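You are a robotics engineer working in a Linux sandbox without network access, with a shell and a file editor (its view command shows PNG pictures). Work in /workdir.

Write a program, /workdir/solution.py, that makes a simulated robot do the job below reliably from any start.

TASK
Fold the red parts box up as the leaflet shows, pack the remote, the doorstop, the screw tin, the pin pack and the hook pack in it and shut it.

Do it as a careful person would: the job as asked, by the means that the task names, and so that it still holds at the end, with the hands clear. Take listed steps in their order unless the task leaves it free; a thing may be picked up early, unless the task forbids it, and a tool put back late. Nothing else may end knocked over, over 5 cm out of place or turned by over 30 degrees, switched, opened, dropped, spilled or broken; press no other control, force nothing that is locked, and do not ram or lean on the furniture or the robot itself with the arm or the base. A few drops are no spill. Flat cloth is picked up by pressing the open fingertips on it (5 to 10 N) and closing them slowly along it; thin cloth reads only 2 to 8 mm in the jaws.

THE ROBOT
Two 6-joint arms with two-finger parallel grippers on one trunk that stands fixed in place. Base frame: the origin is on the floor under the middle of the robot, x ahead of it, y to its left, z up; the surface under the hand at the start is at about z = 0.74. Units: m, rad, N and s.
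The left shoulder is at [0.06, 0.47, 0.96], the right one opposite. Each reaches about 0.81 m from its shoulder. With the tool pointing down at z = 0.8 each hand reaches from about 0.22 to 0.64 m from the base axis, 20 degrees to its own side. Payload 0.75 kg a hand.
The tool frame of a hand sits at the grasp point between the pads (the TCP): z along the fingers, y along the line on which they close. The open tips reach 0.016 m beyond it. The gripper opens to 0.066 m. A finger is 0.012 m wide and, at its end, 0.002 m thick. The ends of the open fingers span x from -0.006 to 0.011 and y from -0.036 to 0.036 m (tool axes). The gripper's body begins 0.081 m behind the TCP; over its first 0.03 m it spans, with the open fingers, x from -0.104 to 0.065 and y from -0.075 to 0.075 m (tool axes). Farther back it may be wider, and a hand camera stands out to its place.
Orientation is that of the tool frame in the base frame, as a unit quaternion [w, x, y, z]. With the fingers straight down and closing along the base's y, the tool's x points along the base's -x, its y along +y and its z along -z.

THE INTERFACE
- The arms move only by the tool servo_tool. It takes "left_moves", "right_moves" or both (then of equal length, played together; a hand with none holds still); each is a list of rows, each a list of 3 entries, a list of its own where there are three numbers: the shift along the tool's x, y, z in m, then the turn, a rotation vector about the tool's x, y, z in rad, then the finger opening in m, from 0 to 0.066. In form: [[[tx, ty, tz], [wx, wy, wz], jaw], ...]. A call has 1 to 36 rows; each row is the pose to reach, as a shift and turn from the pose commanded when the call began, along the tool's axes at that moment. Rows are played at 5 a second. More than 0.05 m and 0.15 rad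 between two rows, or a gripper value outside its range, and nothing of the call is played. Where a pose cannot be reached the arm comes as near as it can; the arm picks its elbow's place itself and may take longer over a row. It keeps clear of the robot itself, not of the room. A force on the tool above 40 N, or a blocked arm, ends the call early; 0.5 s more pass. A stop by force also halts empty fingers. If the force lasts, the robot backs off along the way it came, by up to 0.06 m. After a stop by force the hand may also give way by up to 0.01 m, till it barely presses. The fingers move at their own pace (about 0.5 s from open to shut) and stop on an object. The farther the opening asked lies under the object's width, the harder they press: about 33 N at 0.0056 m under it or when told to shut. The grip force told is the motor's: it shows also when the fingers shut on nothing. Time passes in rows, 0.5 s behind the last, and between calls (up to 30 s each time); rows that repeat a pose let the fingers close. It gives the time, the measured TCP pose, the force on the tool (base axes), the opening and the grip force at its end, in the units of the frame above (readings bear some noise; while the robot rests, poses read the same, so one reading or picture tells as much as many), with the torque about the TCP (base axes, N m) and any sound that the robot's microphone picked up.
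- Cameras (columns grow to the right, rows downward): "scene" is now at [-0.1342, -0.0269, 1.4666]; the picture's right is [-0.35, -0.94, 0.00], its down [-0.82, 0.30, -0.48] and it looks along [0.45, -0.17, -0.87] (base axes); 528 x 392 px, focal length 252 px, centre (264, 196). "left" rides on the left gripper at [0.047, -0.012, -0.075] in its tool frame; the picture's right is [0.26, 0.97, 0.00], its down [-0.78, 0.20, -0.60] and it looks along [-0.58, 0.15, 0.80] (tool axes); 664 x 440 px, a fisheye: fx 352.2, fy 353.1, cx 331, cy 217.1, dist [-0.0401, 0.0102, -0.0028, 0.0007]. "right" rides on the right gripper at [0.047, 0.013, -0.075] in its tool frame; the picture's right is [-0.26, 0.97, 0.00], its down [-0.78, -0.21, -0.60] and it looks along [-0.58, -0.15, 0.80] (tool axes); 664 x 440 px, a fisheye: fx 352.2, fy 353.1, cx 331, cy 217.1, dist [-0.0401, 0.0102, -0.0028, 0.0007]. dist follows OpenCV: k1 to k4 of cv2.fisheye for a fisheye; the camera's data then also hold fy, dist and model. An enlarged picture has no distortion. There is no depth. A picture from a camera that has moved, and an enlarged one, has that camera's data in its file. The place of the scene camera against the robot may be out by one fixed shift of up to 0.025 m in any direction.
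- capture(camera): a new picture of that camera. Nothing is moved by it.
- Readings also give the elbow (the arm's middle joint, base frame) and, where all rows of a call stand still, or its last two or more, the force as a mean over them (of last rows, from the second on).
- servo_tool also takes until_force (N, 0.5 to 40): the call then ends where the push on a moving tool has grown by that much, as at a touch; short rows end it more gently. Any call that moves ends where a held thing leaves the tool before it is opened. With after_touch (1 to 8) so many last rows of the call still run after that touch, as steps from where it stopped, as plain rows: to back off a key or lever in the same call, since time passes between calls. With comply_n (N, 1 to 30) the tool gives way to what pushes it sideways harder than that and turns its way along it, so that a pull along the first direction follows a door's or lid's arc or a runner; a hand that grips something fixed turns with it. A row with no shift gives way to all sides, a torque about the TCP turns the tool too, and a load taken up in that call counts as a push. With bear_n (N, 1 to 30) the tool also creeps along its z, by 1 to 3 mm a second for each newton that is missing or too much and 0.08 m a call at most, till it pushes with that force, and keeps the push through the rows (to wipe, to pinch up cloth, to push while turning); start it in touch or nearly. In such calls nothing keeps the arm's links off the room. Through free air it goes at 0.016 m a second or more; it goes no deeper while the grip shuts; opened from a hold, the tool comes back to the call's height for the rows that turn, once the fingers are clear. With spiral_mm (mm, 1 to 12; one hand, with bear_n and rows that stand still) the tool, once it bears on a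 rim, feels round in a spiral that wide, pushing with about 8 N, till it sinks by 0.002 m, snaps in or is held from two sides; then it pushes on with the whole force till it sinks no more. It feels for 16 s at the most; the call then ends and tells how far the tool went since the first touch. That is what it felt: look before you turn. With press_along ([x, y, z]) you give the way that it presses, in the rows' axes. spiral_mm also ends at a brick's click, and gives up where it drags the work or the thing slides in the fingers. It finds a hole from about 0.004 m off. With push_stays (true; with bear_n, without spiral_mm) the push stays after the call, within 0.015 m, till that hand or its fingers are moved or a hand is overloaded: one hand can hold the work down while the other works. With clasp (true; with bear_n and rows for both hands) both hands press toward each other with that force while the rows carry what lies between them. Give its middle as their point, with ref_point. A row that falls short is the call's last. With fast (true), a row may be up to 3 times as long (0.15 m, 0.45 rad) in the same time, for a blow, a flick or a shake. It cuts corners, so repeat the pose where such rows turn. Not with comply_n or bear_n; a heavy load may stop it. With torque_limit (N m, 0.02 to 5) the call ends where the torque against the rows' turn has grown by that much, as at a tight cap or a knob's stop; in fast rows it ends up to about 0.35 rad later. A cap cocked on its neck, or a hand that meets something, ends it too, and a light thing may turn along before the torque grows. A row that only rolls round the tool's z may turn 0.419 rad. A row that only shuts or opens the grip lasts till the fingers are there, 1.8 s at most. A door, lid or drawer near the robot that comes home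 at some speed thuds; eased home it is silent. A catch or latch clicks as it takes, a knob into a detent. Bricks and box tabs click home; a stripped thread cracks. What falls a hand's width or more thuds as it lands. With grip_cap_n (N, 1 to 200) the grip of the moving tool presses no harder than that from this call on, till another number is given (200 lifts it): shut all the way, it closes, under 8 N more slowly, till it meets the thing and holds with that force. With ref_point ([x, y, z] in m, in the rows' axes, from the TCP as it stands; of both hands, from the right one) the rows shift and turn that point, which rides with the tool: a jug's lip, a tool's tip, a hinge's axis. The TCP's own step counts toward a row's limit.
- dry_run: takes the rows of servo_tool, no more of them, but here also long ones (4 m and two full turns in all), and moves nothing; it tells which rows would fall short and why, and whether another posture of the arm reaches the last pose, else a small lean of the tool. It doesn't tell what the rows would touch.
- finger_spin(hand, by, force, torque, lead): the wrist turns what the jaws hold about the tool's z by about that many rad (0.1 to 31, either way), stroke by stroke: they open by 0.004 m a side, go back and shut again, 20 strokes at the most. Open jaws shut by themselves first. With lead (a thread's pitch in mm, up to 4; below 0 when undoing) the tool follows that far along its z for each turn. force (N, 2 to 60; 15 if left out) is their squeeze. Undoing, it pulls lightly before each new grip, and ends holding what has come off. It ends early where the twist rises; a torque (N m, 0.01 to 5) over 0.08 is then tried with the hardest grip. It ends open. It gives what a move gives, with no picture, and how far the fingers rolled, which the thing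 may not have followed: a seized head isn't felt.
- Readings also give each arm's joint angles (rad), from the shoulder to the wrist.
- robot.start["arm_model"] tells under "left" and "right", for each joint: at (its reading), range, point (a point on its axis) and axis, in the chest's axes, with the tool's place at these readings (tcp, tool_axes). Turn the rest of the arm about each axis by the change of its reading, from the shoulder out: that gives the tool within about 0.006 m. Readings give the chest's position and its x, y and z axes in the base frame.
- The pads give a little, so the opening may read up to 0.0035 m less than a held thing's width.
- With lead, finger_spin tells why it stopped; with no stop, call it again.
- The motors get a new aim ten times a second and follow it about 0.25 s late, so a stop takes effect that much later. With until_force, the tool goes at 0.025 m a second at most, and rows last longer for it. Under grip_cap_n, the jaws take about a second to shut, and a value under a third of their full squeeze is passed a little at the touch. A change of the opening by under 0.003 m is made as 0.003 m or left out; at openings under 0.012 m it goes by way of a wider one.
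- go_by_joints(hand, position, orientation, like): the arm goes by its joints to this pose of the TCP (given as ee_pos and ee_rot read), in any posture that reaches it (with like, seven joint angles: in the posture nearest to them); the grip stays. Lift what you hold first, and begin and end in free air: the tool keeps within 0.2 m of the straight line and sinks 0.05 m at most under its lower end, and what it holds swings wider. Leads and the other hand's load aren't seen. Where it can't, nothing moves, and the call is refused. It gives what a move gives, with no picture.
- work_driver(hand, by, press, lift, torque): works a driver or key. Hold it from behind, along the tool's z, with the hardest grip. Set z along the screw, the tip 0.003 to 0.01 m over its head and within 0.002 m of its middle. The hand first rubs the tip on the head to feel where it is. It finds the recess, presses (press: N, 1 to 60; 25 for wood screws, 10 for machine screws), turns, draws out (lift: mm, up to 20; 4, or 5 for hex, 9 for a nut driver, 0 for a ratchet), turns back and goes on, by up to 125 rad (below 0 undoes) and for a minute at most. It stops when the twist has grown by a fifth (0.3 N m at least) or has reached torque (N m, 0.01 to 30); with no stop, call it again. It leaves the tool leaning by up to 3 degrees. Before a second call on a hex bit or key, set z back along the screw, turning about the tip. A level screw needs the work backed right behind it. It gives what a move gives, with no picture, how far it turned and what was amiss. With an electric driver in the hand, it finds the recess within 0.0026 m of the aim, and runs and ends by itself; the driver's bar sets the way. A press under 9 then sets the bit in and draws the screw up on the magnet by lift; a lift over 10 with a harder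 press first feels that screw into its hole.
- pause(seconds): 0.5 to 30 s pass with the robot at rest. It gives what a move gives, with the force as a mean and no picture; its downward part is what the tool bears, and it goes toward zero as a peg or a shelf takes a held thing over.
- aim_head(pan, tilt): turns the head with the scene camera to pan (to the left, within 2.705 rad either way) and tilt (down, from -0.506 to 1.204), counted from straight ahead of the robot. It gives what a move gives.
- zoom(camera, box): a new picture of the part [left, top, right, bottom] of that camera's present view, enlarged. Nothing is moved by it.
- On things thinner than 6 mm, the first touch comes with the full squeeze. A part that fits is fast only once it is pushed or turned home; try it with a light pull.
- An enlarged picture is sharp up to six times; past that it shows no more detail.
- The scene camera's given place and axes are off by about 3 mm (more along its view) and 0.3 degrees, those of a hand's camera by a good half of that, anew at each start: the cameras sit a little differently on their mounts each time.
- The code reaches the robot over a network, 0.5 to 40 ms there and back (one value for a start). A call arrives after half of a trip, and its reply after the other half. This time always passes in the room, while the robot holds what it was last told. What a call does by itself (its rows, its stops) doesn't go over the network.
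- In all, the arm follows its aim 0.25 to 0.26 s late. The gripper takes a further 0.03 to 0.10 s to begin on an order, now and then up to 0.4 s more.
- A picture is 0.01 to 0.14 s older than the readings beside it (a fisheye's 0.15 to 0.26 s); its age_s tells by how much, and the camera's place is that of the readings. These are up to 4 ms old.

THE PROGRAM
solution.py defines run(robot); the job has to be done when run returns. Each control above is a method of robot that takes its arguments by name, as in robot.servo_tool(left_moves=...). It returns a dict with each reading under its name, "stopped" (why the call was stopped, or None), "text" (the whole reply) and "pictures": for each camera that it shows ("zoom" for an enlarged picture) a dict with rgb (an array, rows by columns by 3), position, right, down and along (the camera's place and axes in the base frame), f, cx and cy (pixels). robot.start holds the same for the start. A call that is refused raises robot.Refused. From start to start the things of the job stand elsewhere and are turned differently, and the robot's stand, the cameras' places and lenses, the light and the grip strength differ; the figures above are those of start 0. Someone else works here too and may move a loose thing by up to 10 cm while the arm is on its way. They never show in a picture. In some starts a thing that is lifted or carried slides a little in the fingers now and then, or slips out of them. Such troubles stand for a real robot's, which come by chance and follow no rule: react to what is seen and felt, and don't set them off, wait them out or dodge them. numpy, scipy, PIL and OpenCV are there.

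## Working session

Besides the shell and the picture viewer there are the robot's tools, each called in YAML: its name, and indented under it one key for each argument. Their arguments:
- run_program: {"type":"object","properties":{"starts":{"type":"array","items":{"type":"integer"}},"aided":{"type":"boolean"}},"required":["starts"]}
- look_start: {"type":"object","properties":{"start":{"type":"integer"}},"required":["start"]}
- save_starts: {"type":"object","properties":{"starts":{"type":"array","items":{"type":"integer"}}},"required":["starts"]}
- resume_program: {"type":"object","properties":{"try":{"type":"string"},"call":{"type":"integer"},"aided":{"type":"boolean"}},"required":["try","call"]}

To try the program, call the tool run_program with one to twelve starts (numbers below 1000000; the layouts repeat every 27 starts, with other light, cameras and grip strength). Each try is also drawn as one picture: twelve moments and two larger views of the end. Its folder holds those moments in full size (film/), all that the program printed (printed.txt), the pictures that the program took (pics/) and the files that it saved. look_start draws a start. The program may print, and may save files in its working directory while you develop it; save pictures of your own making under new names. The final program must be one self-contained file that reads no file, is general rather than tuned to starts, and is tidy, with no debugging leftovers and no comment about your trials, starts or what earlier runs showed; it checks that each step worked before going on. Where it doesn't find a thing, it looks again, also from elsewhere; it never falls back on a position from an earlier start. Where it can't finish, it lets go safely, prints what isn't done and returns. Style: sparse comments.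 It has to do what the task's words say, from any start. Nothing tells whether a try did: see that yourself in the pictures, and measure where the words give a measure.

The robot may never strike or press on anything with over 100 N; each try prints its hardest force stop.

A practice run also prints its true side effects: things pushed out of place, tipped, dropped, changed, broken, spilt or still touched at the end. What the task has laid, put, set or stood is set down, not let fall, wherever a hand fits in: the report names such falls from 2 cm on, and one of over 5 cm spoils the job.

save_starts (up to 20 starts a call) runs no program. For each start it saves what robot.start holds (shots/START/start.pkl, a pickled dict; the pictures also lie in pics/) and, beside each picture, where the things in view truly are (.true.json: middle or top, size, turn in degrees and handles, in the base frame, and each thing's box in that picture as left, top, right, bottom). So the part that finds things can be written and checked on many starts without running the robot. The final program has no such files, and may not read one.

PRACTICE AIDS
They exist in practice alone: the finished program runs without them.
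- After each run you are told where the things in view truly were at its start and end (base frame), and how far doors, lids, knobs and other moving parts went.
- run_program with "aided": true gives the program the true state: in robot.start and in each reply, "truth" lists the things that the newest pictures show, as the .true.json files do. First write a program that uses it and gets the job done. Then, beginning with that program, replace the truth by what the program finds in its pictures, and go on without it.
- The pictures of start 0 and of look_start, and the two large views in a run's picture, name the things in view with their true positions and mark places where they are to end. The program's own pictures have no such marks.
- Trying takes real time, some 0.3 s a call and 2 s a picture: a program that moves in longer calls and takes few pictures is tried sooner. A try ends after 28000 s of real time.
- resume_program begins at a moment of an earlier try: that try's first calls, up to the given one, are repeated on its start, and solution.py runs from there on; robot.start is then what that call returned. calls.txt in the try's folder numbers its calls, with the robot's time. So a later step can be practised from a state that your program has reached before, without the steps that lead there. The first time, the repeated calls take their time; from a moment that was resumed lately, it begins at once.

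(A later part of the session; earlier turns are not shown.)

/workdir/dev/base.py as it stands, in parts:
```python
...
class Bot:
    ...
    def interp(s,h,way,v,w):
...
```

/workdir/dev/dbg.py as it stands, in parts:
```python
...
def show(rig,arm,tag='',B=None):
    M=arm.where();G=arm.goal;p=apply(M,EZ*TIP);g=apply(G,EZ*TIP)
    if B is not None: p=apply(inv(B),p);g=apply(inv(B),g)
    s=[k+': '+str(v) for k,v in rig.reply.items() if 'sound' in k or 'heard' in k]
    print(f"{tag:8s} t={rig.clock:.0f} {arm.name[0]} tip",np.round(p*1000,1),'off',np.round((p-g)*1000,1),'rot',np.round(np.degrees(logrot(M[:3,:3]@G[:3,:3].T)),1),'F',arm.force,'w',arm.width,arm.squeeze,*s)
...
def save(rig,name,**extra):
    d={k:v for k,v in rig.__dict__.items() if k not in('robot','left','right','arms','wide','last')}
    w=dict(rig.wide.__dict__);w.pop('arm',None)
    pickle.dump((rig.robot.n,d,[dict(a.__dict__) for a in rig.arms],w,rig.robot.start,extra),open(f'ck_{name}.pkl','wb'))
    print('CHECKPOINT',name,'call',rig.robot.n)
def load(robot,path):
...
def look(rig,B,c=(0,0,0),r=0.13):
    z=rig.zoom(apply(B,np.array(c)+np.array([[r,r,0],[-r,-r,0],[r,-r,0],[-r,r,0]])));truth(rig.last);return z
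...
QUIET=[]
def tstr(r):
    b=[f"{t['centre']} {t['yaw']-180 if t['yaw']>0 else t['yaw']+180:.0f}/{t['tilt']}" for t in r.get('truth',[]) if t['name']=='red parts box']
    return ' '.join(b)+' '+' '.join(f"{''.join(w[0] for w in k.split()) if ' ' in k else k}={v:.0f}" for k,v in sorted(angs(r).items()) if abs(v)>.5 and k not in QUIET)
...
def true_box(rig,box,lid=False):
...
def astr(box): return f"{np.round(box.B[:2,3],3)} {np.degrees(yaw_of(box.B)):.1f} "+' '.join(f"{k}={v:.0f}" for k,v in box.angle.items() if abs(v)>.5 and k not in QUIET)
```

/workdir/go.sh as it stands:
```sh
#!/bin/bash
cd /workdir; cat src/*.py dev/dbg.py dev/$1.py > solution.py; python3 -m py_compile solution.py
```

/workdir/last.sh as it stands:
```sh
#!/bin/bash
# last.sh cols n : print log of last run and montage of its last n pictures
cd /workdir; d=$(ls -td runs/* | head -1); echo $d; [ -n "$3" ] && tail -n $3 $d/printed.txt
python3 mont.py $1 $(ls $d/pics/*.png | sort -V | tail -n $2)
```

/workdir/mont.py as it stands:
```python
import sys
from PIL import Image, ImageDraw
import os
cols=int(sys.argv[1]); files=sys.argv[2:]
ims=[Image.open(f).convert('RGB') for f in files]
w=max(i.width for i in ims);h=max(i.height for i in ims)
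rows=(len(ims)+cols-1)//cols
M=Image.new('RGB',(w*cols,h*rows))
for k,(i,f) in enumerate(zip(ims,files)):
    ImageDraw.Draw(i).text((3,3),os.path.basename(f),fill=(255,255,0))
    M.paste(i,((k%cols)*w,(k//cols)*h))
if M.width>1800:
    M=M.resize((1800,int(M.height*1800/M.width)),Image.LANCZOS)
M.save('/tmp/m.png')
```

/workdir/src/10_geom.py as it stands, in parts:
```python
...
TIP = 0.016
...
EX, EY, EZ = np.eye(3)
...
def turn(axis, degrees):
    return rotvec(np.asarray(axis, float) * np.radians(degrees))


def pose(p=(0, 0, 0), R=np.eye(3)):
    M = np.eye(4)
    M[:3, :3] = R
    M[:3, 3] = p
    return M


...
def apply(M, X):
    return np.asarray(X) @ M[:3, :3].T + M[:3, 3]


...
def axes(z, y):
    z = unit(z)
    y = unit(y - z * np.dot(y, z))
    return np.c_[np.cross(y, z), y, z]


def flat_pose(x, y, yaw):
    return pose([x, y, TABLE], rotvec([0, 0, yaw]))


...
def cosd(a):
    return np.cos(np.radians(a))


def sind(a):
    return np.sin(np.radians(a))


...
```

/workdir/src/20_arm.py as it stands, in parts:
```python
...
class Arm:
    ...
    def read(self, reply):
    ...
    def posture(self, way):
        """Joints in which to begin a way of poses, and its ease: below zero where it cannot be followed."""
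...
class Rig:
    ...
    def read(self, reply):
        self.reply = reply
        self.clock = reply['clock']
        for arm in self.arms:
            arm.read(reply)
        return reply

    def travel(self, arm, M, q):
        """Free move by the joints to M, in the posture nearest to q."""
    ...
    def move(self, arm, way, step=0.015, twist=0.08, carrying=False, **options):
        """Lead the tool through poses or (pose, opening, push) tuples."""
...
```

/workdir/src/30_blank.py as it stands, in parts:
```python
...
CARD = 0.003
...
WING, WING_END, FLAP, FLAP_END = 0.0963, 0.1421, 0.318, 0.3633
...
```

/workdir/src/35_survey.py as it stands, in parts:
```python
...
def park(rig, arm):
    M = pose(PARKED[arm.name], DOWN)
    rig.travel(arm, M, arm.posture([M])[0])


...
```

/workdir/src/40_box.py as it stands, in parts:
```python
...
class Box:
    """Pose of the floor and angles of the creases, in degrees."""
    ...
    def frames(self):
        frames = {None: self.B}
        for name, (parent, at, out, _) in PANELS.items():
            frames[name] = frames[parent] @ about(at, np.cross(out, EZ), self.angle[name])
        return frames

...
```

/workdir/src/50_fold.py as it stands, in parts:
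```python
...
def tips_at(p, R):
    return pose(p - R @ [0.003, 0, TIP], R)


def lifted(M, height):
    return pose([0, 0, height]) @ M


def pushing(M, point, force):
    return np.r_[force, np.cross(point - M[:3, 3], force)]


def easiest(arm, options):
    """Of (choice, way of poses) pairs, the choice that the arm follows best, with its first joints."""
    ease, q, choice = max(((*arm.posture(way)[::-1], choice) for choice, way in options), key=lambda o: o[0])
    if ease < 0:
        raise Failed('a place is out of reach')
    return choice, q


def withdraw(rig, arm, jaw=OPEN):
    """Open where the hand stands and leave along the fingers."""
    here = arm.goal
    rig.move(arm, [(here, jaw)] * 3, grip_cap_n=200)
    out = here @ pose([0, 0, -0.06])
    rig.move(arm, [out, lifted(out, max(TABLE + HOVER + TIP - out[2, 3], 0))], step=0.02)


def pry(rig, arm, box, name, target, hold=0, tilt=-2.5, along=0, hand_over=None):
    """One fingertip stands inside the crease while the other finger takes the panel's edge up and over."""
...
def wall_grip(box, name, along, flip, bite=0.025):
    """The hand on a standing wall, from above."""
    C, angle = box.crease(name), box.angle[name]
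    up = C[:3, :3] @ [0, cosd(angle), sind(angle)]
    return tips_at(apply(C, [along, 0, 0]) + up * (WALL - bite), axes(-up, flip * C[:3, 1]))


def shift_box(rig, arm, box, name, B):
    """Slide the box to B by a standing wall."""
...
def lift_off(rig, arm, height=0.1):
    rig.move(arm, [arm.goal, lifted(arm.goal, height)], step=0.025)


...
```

View /tmp/m.png

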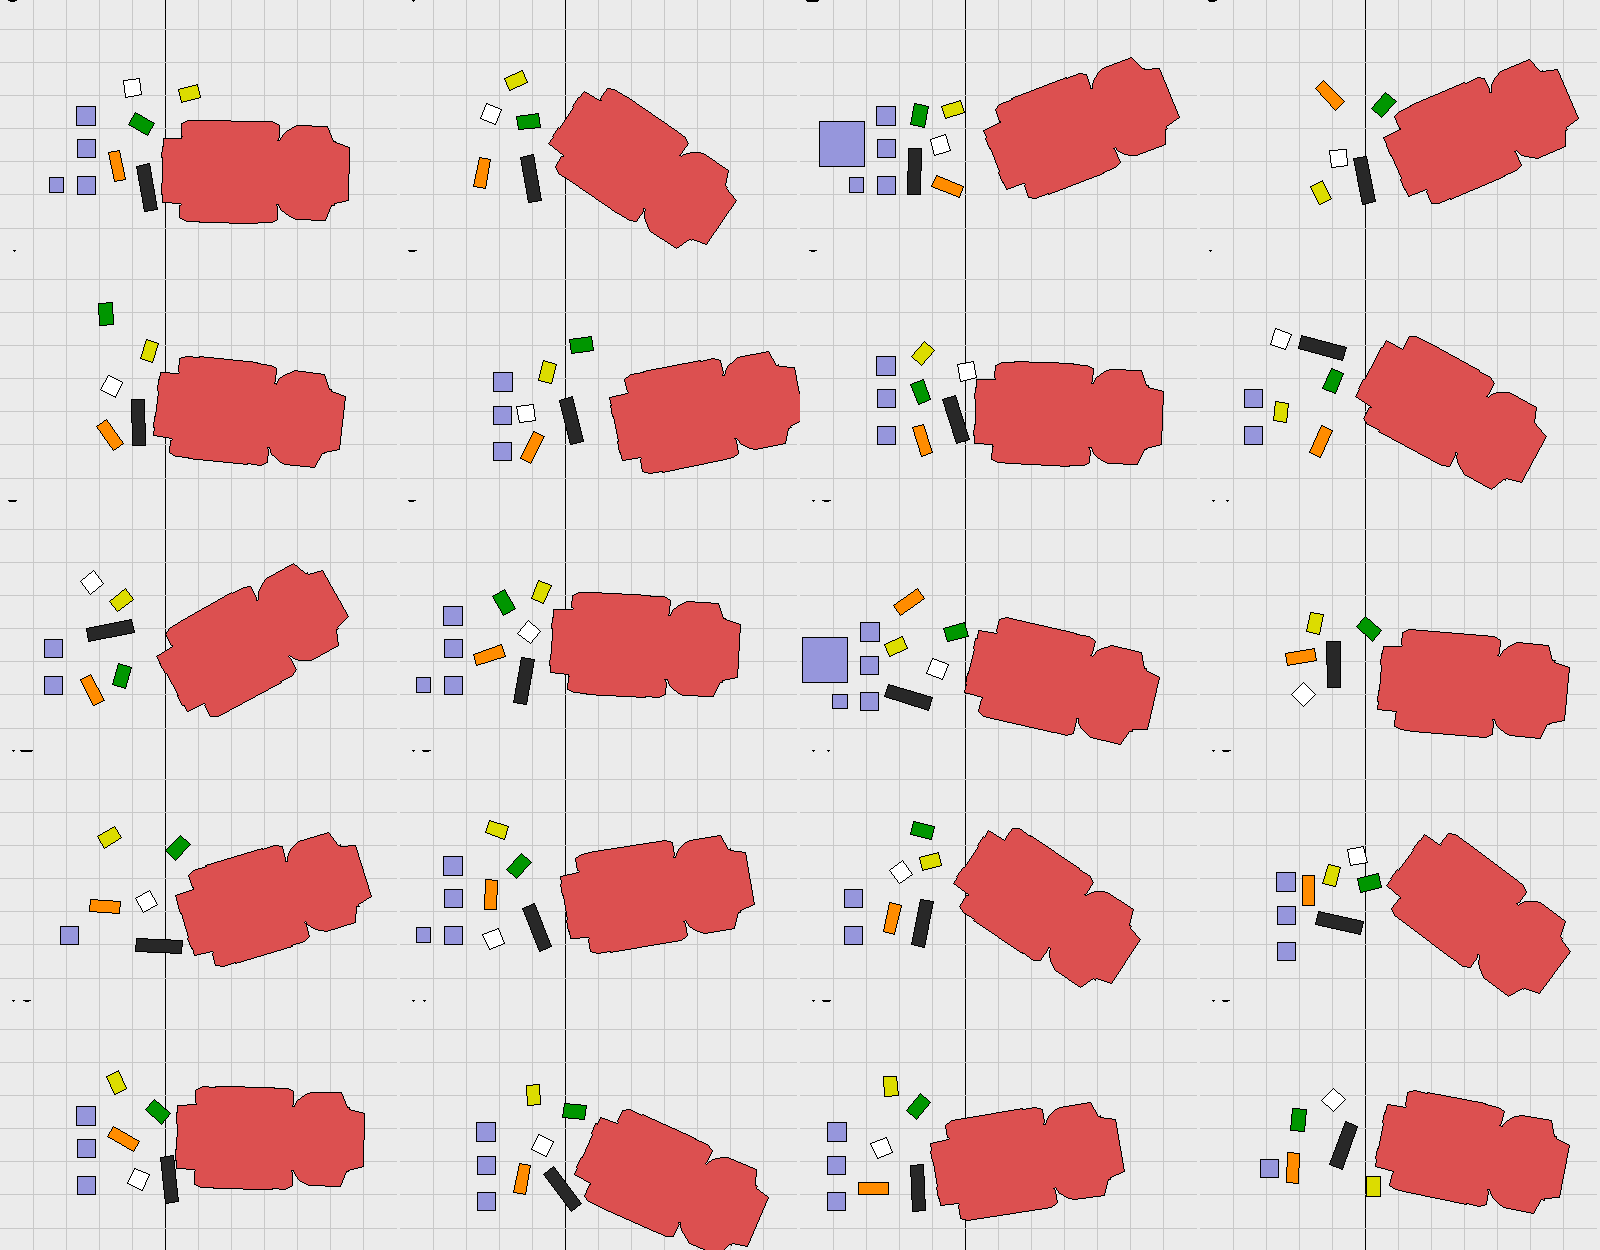

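```bash
cd /workdir && cat > src/70_lid.py <<'E'


def hold_box(rig, box):
    """The left hand takes the near wall and keeps the box down."""
    arm, M = rig.left, wall_grip(box, 'near', 0.045, 1, 0.022)
    p, across = apply(M, [0.003, 0, TIP]), box.B[:3, 0]
    for tilt in (15, 22, 29, 36, 43):
        grips = [tips_at(p, turn(across, -tilt) @ M[:3, :3] @ turn(EZ, spin)) for spin in (0, 180)]
        grip = min(grips, key=lambda G: G[:3, 0] @ box.B[:3, 1])
        q, ease = arm.posture([lifted(grip, 0.07), lifted(grip, -0.015)])
        if ease > 0.03:
            break
    print('hold tilt', tilt, ease)
    rig.travel(arm, lifted(grip, 0.07), q)
    rig.move(arm, [(lifted(grip, 0.035), 0.025), grip], grip_cap_n=200)
    rig.move(arm, [(grip, 0)] * 4 + [(grip, 0, pushing(grip, p, -8 * EZ))] * 2, grip_cap_n=25)


def swung(box, back, lid=0):
    other = Box(box.B)
    other.angle = {**box.angle, 'back': back, 'lid': lid}
    return other


def raise_lid(rig, box):
    """Carry the lid up by its far wing, which may turn between the pads."""
    arm, ways = rig.right, []
    angles = np.linspace(box.angle['back'], 90, 16)
    for flip in (1, -1):
        way = []
        for a in angles:
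            wing = swung(box, a).frames()['far wing']
            p = apply(wing, [WING + 0.024, -0.24, CARD / 2])
            way.append(tips_at(p, turn(box.B[:3, 0], -0.55 * a) @ axes(-EZ, flip * box.B[:3, 0])))
        ways.append((way, [lifted(way[0], 0.08)] + way[::3]))
        print(arm.posture(ways[-1][1]), -way[0][:3, 0])
    way, q = easiest(arm, ways)
    rig.travel(arm, lifted(way[0], 0.08), q)
    rig.move(arm, [(lifted(way[0], 0.03), 0.03), way[0]], grip_cap_n=200)
    rig.move(arm, [(way[0], 0)] * 5, grip_cap_n=15)
    for k in range(0, 16, 4):
        rig.move(arm, way[k:k + 4])
        show(rig, arm, 'lift');print(tstr(rig.reply))
    rig.read(rig.robot.pause(seconds=5))
    rig.move(arm, [M for M, a in zip(way, angles) if a > 50][::-1])
    withdraw(rig, arm, 0.03)


def lid_push(box, back, lid, flip, depth=0.):
    """The open fingertips on the lid's outside, near the flap."""
    p = apply(swung(box, back, lid).frames()['lid'], [0, -FLAP + 0.016, depth])
    lean = np.interp(back + lid, [90, 170], [40, 0])
    return tips_at(p, turn(box.B[:3, 0], lean) @ axes(-EZ, flip * box.B[:3, 0]))


def shut_lid(rig, box):
    arm, rest = rig.right, box.angle['back']
    steps = [(a, 0) for a in np.linspace(rest, 90, 8)] + [(90, a) for a in np.linspace(6, 90, 15)]
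    ways = [[lid_push(box, *s, flip, -0.003) for s in steps] for flip in (1, -1)]
    for w in ways: print(arm.posture(w[::3]), -w[0][:3, 0])
    way, q = easiest(arm, [(way, way[::3]) for way in ways])
    start = pose(box.B[:3, :3] @ [0, -0.04, 0]) @ way[0]
    rig.travel(arm, lifted(start, 0.08), q)
    rig.move(arm, [(start, 0.05), way[0]], grip_cap_n=200)
    for k in range(0, len(way), 2):
        rig.move(arm, way[k:k + 2], step=0.01)
        show(rig, arm, str(steps[min(k + 1, len(way) - 1)]));look(rig, box.B, (0, -.04, .06), .16)
        if k == 12:
            withdraw(rig, rig.left, 0.03)
            park(rig, rig.left)
    p = apply(way[-1], [0.003, 0, TIP])
    for f in (8, 16, 24):
        rig.move(arm, [(way[-1], 0.05, pushing(way[-1], p, -f * EZ))] * 4)
        show(rig, arm, str(f));look(rig, box.B, (0, -.04, .06), .16)
    lift_off(rig, arm)
E
python3 - <<'E'
s=open('/workdir/src/50_fold.py').read()
s=s.replace("""    up = C[:3, :3] @ [0, cosd(angle), sind(angle)]
    return tips_at(apply(C, [along, 0, 0]) +""","""    up = C[:3, :3] @ [0, cosd(angle), sind(angle)]
    return tips_at(apply(C, [along, -0.0034 * (name == 'front'), 0]) +""")
open('/workdir/src/50_fold.py','w').write(s)
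E
cat > dev/e23.py <<'E'
def raise_wall(rig,box,name,final,enough,hold=4,first=115):
    for k in range(6):
        b=box.angle[name]
        if b>=enough: break
        pry(rig,rig.right,box,name,final if b>45 else first,hold*(b>45),tilt=(-2.5,-2,-3)[k%3])
        true_box(rig,box,True);print(astr(box))
def run(robot):
    rig,x=load(robot,'/workdir/runs/048_start4/ck_farwing.pkl');L,R=rig.arms;box=Box(x['B']);true_box(rig,box,True)
    box.angle.update(front=90,top=80,inner=100,near=89,far=89)
    QUIET.extend(['near back ear','far back ear','near front ear','far front ear','near','far','front','top','inner'])
    shift_box(rig,R,box,'front',flat_pose(.40,-.177,np.radians(6)));true_box(rig,box,True);print(astr(box))
    raise_wall(rig,box,'near wing',150,88)
    shift_box(rig,R,box,'front',flat_pose(.39,-.177,np.radians(0)));true_box(rig,box,True);print(astr(box))
    save(rig,'wings',B=box.B,angle=box.angle)
    park(rig,R)
    hold_box(rig,box);show(rig,L,'hold',box.B);look(rig,box.B,(0,-.1,0),.26)
    raise_lid(rig,box);true_box(rig,box,True);print(astr(box))
    save(rig,'raised',B=box.B,angle=box.angle)
    shut_lid(rig,box);park(rig,R)
    look(rig,box.B,(0,0,0.03),.15);rig.robot.pause(seconds=10);look(rig,box.B,(0,0,0.03),.15)
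E
./go.sh e23
```

```text
(no output)
```

resume_program:
  try: "048_start4"
  call: 496
  aided: true

```text
start 4: the program crashed; ended at 979 s after 49 calls; force stops 1, the hardest at 47 N; side effects: none; picture: runs/049_start4/film.png
truly, at the start (base frame, m): red parts box middle [0.404, -0.175, 0.741], turned 174.0 degrees; remote middle [0.368, 0.081, 0.749], turned 91.0 degrees; red parts box inside top [0.404, -0.177, 0.743], turned 174.0 degrees; doorstop middle [0.33, 0.168, 0.751], turned -145.0 degrees; screw tin middle [0.478, 0.163, 0.75], turned -118.0 degrees; pin pack middle [0.584, 0.048, 0.75], turned 72.0 degrees; hook pack middle [0.697, 0.181, 0.75], turned 92.0 degrees; red parts box right side middle [0.277, -0.162, 0.741], turned to 0.0 degrees (shut 90.0, open 0.0); red parts box right front ear middle [0.289, -0.045, 0.741], turned to -0.0 degrees (shut 90.0, open 0.0); red parts box front wall middle [0.416, -0.057, 0.741], turned to -0.0 degrees (shut 90.0, open 0.0); red parts box right back ear middle [0.265, -0.279, 0.741], turned to 0.0 degrees (shut 90.0, open 0.0); red parts box back wall middle [0.393, -0.293, 0.741], turned to -0.0 degrees (shut 90.0, open 0.0); red parts box wall top middle [0.419, -0.027, 0.741], turned to -0.0 degrees (shut 90.0, open 0.0); red parts box inner wall middle [0.422, 0.002, 0.741], turned to -0.0 degrees (shut 90.0, open 0.0); red parts box left side middle [0.532, -0.188, 0.741], turned to 0.0 degrees (shut 90.0, open 0.0); red parts box left front ear middle [0.544, -0.071, 0.741], turned to -0.0 degrees (shut 90.0, open 0.0)
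truly, at the end (base frame, m): red parts box middle [0.422, -0.21, 0.742], turned -172.0 degrees; remote middle [0.368, 0.081, 0.749], turned 91.0 degrees; red parts box inside top [0.423, -0.212, 0.743], turned -172.0 degrees; doorstop middle [0.33, 0.168, 0.751], turned -145.0 degrees; screw tin middle [0.478, 0.163, 0.75], turned -118.0 degrees; pin pack middle [0.584, 0.048, 0.75], turned 72.0 degrees; hook pack middle [0.697, 0.181, 0.75], turned 92.0 degrees; red parts box right lid wing middle [0.358, -0.455, 0.762], turned to 91.2 degrees (shut 90.0, open 0.0); red parts box lid flap middle [0.464, -0.52, 0.763], turned to 102.7 degrees (shut 90.0, open 0.0); red parts box lid middle [0.453, -0.439, 0.741], turned to 0.0 degrees (shut 90.0, open 0.0); red parts box right back ear middle [0.359, -0.308, 0.771], turned to 89.2 degrees (shut 90.0, open 0.0); red parts box back wall middle [0.438, -0.327, 0.742], turned to -0.0 degrees (shut 90.0, open 0.0); red parts box left lid wing middle [0.548, -0.43, 0.762], turned to 94.9 degrees (shut 90.0, open 0.0); red parts box left back ear middle [0.511, -0.288, 0.773], turned to 88.6 degrees (shut 90.0, open 0.0); red parts box right side middle [0.319, -0.224, 0.768], turned to 83.6 degrees (shut 90.0, open 0.0); red parts box left side middle [0.527, -0.196, 0.768], turned to 80.1 degrees (shut 90.0, open 0.0)
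truly, parts that move: red parts box right side turns from 90 (shut) to 0 (open) degrees: 0 at the start, 0 to 87.9 on the way, 83.6 at the end; red parts box right front ear turns from 90 (shut) to 0 (open) degrees: -0 at the start, -0 to 83.7 on the way, 83.3 at the end; red parts box front wall turns from 90 (shut) to 0 (open) degrees: -0 at the start, -0 to 90.5 on the way, 14 at the end; red parts box right back ear turns from 90 (shut) to 0 (open) degrees: 0 at the start, 0 to 89.8 on the way, 89.2 at the end; red parts box back wall turns from 90 (shut) to 0 (open) degrees: -0 at the start, -1.1 to -0 on the way, -0 at the end; red parts box wall top turns from 90 (shut) to 0 (open) degrees: -0 at the start, -0 to 59.9 on the way, 26.4 at the end; red parts box inner wall turns from 90 (shut) to 0 (open) degrees: -0 at the start, -0 to 119.9 on the way, 88.4 at the end; red parts box left side turns from 90 (shut) to 0 (open) degrees: 0 at the start, 0 to 87.9 on the way, 80.1 at the end
hand): the force on the tool passed its limit at 47 N (the readings are from after the stop); the commanded pose is now the measured one
left                   anchor [  1.3 -56.6 103.9] rot [-0.5  0.4 -0.4] Fz -6.2 w 0.0661 0.0 | [0.413, -0.213, 0.742] 7/0 fw=95 flap=103 nw=22
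[ 0.408 -0.214] 7.5 flap=103 near wing=22 far wing=95
touch                  anchor [ -1.6 -14.7   0.9] rot [ 0.6 -0.1 -0.4] Fz 26.6 w 0.065 0.1 | [0.413, -0.213, 0.742] 7/0 fw=95 flap=103 nw=22
pinch -1.0 22 0.0588   anchor [ -1.8 -14.7   0.9] rot [ 0.8  0.1 -0.3] Fz 26.3 w 0.0568 7.4 | [0.413, -0.213, 0.742] 7/0 fw=95 flap=103 nw=22
want 78/36/0.0458      anchor [ -1.6 -15.6   1.4] rot [0.6 0.1 0. ] Fz 27.0 w 0.0465 7.7 | [0.413, -0.213, 0.742] 7/0 fw=95 flap=103 nw=74
pinch -1.0 30 0.0554   anchor [ -1.7 -15.9   1.1] rot [ 0.  -0.1 -0.4] Fz 18.9 w 0.0473 4.5 | [0.414, -0.212, 0.742] 7/0 fw=95 flap=103 nw=41
want 115/40/0.0215     anchor [ -1.7 -17.    1.4] rot [-0.2  0.1  0. ] Fz 25.3 w 0.0174 0.1 | [0.414, -0.212, 0.742] 7/0 fw=95 flap=103 nw=119
left                   anchor [ -1.2 -19.  123.1] rot [-0.3 -0.  -0.3] Fz -6.6 w 0.0515 0.0 | [0.417, -0.211, 0.742] 8/0 fw=95 flap=103 nw=63
[ 0.412 -0.212] 7.6 flap=103 near wing=63 far wing=95
touch                  anchor [ -1.2 -38.4   0.7] rot [ 0.2  0.2 -0.2] Fz 22.4 w 0.0644 0.0 | [0.417, -0.211, 0.742] 8/0 fw=95 flap=103 nw=63
want 150/40/0.0183     anchor [ -1.2 -37.9   1.1] rot [0.1 0.3 0.2] Fz 23.8 w 0.0143 0.0 | [0.417, -0.211, 0.742] 8/0 fw=95 flap=103 nw=159
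left                   anchor [ -1.5 -41.2 123.5] rot [-0.2  0.2 -0.2] Fz -6.6 w 0.0644 0.0 | [0.422, -0.21, 0.742] 8/0 fw=95 flap=103 nw=91
[ 0.418 -0.21 ] 7.7 flap=103 near wing=91 far wing=95
Traceback (most recent call last):
  File "solution.py", line 1112, in run
    shift_box(rig,R,box,'front',flat_pose(.39,-.177,np.radians(0)));true_box(rig,box,True);print(astr(box))
    ~~~~~~~~~^^^^^^^^^^^^^^^^^^^^^^^^^^^^^^^^^^^^^^^^^^^^^^^^^^^^^^
  File "solution.py", line 846, in shift_box
    (above, start, end), q = easiest(arm, [(way, way) for way in ways])
                             ~~~~~~~^^^^^^^^^^^^^^^^^^^^^^^^^^^^^^^^^^^
  File "solution.py", line 758, in easiest
    raise Failed('a place is out of reach')
<run_path>.Failed: a place is out of reach
```

```bash
cd /workdir && cat runs/049_start4/printed.txt | cut -c1-190 | head -70; ./last.sh 4 16
```

```text
[ 0.406 -0.214] 6.7 flap=103 far wing=95
touch                  anchor [ -0.5 -15.5   2.2] rot [ 0.1 -0.1 -0.1] Fz 36.0 w 0.0661 0.0 | [0.411, -0.214, 0.742] 7/0 fw=95 flap=103
pinch -2.5 0 0.0601    anchor [ -0.5 -14.2   1.9] rot [ 0.7 -0.  -0.2] Fz 36.1 w 0.0605 12.7 | [0.41, -0.214, 0.742] 7/0 fw=95 flap=103 nw=1
want 53/36/0.0532      anchor [ -0.1 -14.6   2.4] rot [0.4 0.5 0. ] Fz 33.4 w 0.054 10.7 | [0.41, -0.214, 0.742] 7/0 fw=95 flap=103 nw=52
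STOP 514 servo_tool stopped in row 2 (right hand): the force on the tool passed its limit at 47 N (the readings are from after the stop); the commanded pose is now the measured one
left                   anchor [  1.3 -56.6 103.9] rot [-0.5  0.4 -0.4] Fz -6.2 w 0.0661 0.0 | [0.413, -0.213, 0.742] 7/0 fw=95 flap=103 nw=22
[ 0.408 -0.214] 7.5 flap=103 near wing=22 far wing=95
touch                  anchor [ -1.6 -14.7   0.9] rot [ 0.6 -0.1 -0.4] Fz 26.6 w 0.065 0.1 | [0.413, -0.213, 0.742] 7/0 fw=95 flap=103 nw=22
pinch -1.0 22 0.0588   anchor [ -1.8 -14.7   0.9] rot [ 0.8  0.1 -0.3] Fz 26.3 w 0.0568 7.4 | [0.413, -0.213, 0.742] 7/0 fw=95 flap=103 nw=22
want 78/36/0.0458      anchor [ -1.6 -15.6   1.4] rot [0.6 0.1 0. ] Fz 27.0 w 0.0465 7.7 | [0.413, -0.213, 0.742] 7/0 fw=95 flap=103 nw=74
pinch -1.0 30 0.0554   anchor [ -1.7 -15.9   1.1] rot [ 0.  -0.1 -0.4] Fz 18.9 w 0.0473 4.5 | [0.414, -0.212, 0.742] 7/0 fw=95 flap=103 nw=41
want 115/40/0.0215     anchor [ -1.7 -17.    1.4] rot [-0.2  0.1  0. ] Fz 25.3 w 0.0174 0.1 | [0.414, -0.212, 0.742] 7/0 fw=95 flap=103 nw=119
left                   anchor [ -1.2 -19.  123.1] rot [-0.3 -0.  -0.3] Fz -6.6 w 0.0515 0.0 | [0.417, -0.211, 0.742] 8/0 fw=95 flap=103 nw=63
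[ 0.412 -0.212] 7.6 flap=103 near wing=63 far wing=95
touch                  anchor [ -1.2 -38.4   0.7] rot [ 0.2  0.2 -0.2] Fz 22.4 w 0.0644 0.0 | [0.417, -0.211, 0.742] 8/0 fw=95 flap=103 nw=63
want 150/40/0.0183     anchor [ -1.2 -37.9   1.1] rot [0.1 0.3 0.2] Fz 23.8 w 0.0143 0.0 | [0.417, -0.211, 0.742] 8/0 fw=95 flap=103 nw=159
left                   anchor [ -1.5 -41.2 123.5] rot [-0.2  0.2 -0.2] Fz -6.6 w 0.0644 0.0 | [0.422, -0.21, 0.742] 8/0 fw=95 flap=103 nw=91
[ 0.418 -0.21 ] 7.7 flap=103 near wing=91 far wing=95
Traceback (most recent call last):
  File "solution.py", line 1112, in run
    shift_box(rig,R,box,'front',flat_pose(.39,-.177,np.radians(0)));true_box(rig,box,True);print(astr(box))
    ~~~~~~~~~^^^^^^^^^^^^^^^^^^^^^^^^^^^^^^^^^^^^^^^^^^^^^^^^^^^^^^
  File "solution.py", line 846, in shift_box
    (above, start, end), q = easiest(arm, [(way, way) for way in ways])
                             ~~~~~~~^^^^^^^^^^^^^^^^^^^^^^^^^^^^^^^^^^^
  File "solution.py", line 758, in easiest
    raise Failed('a place is out of reach')
<run_path>.Failed: a place is out of reach
runs/049_start4
```

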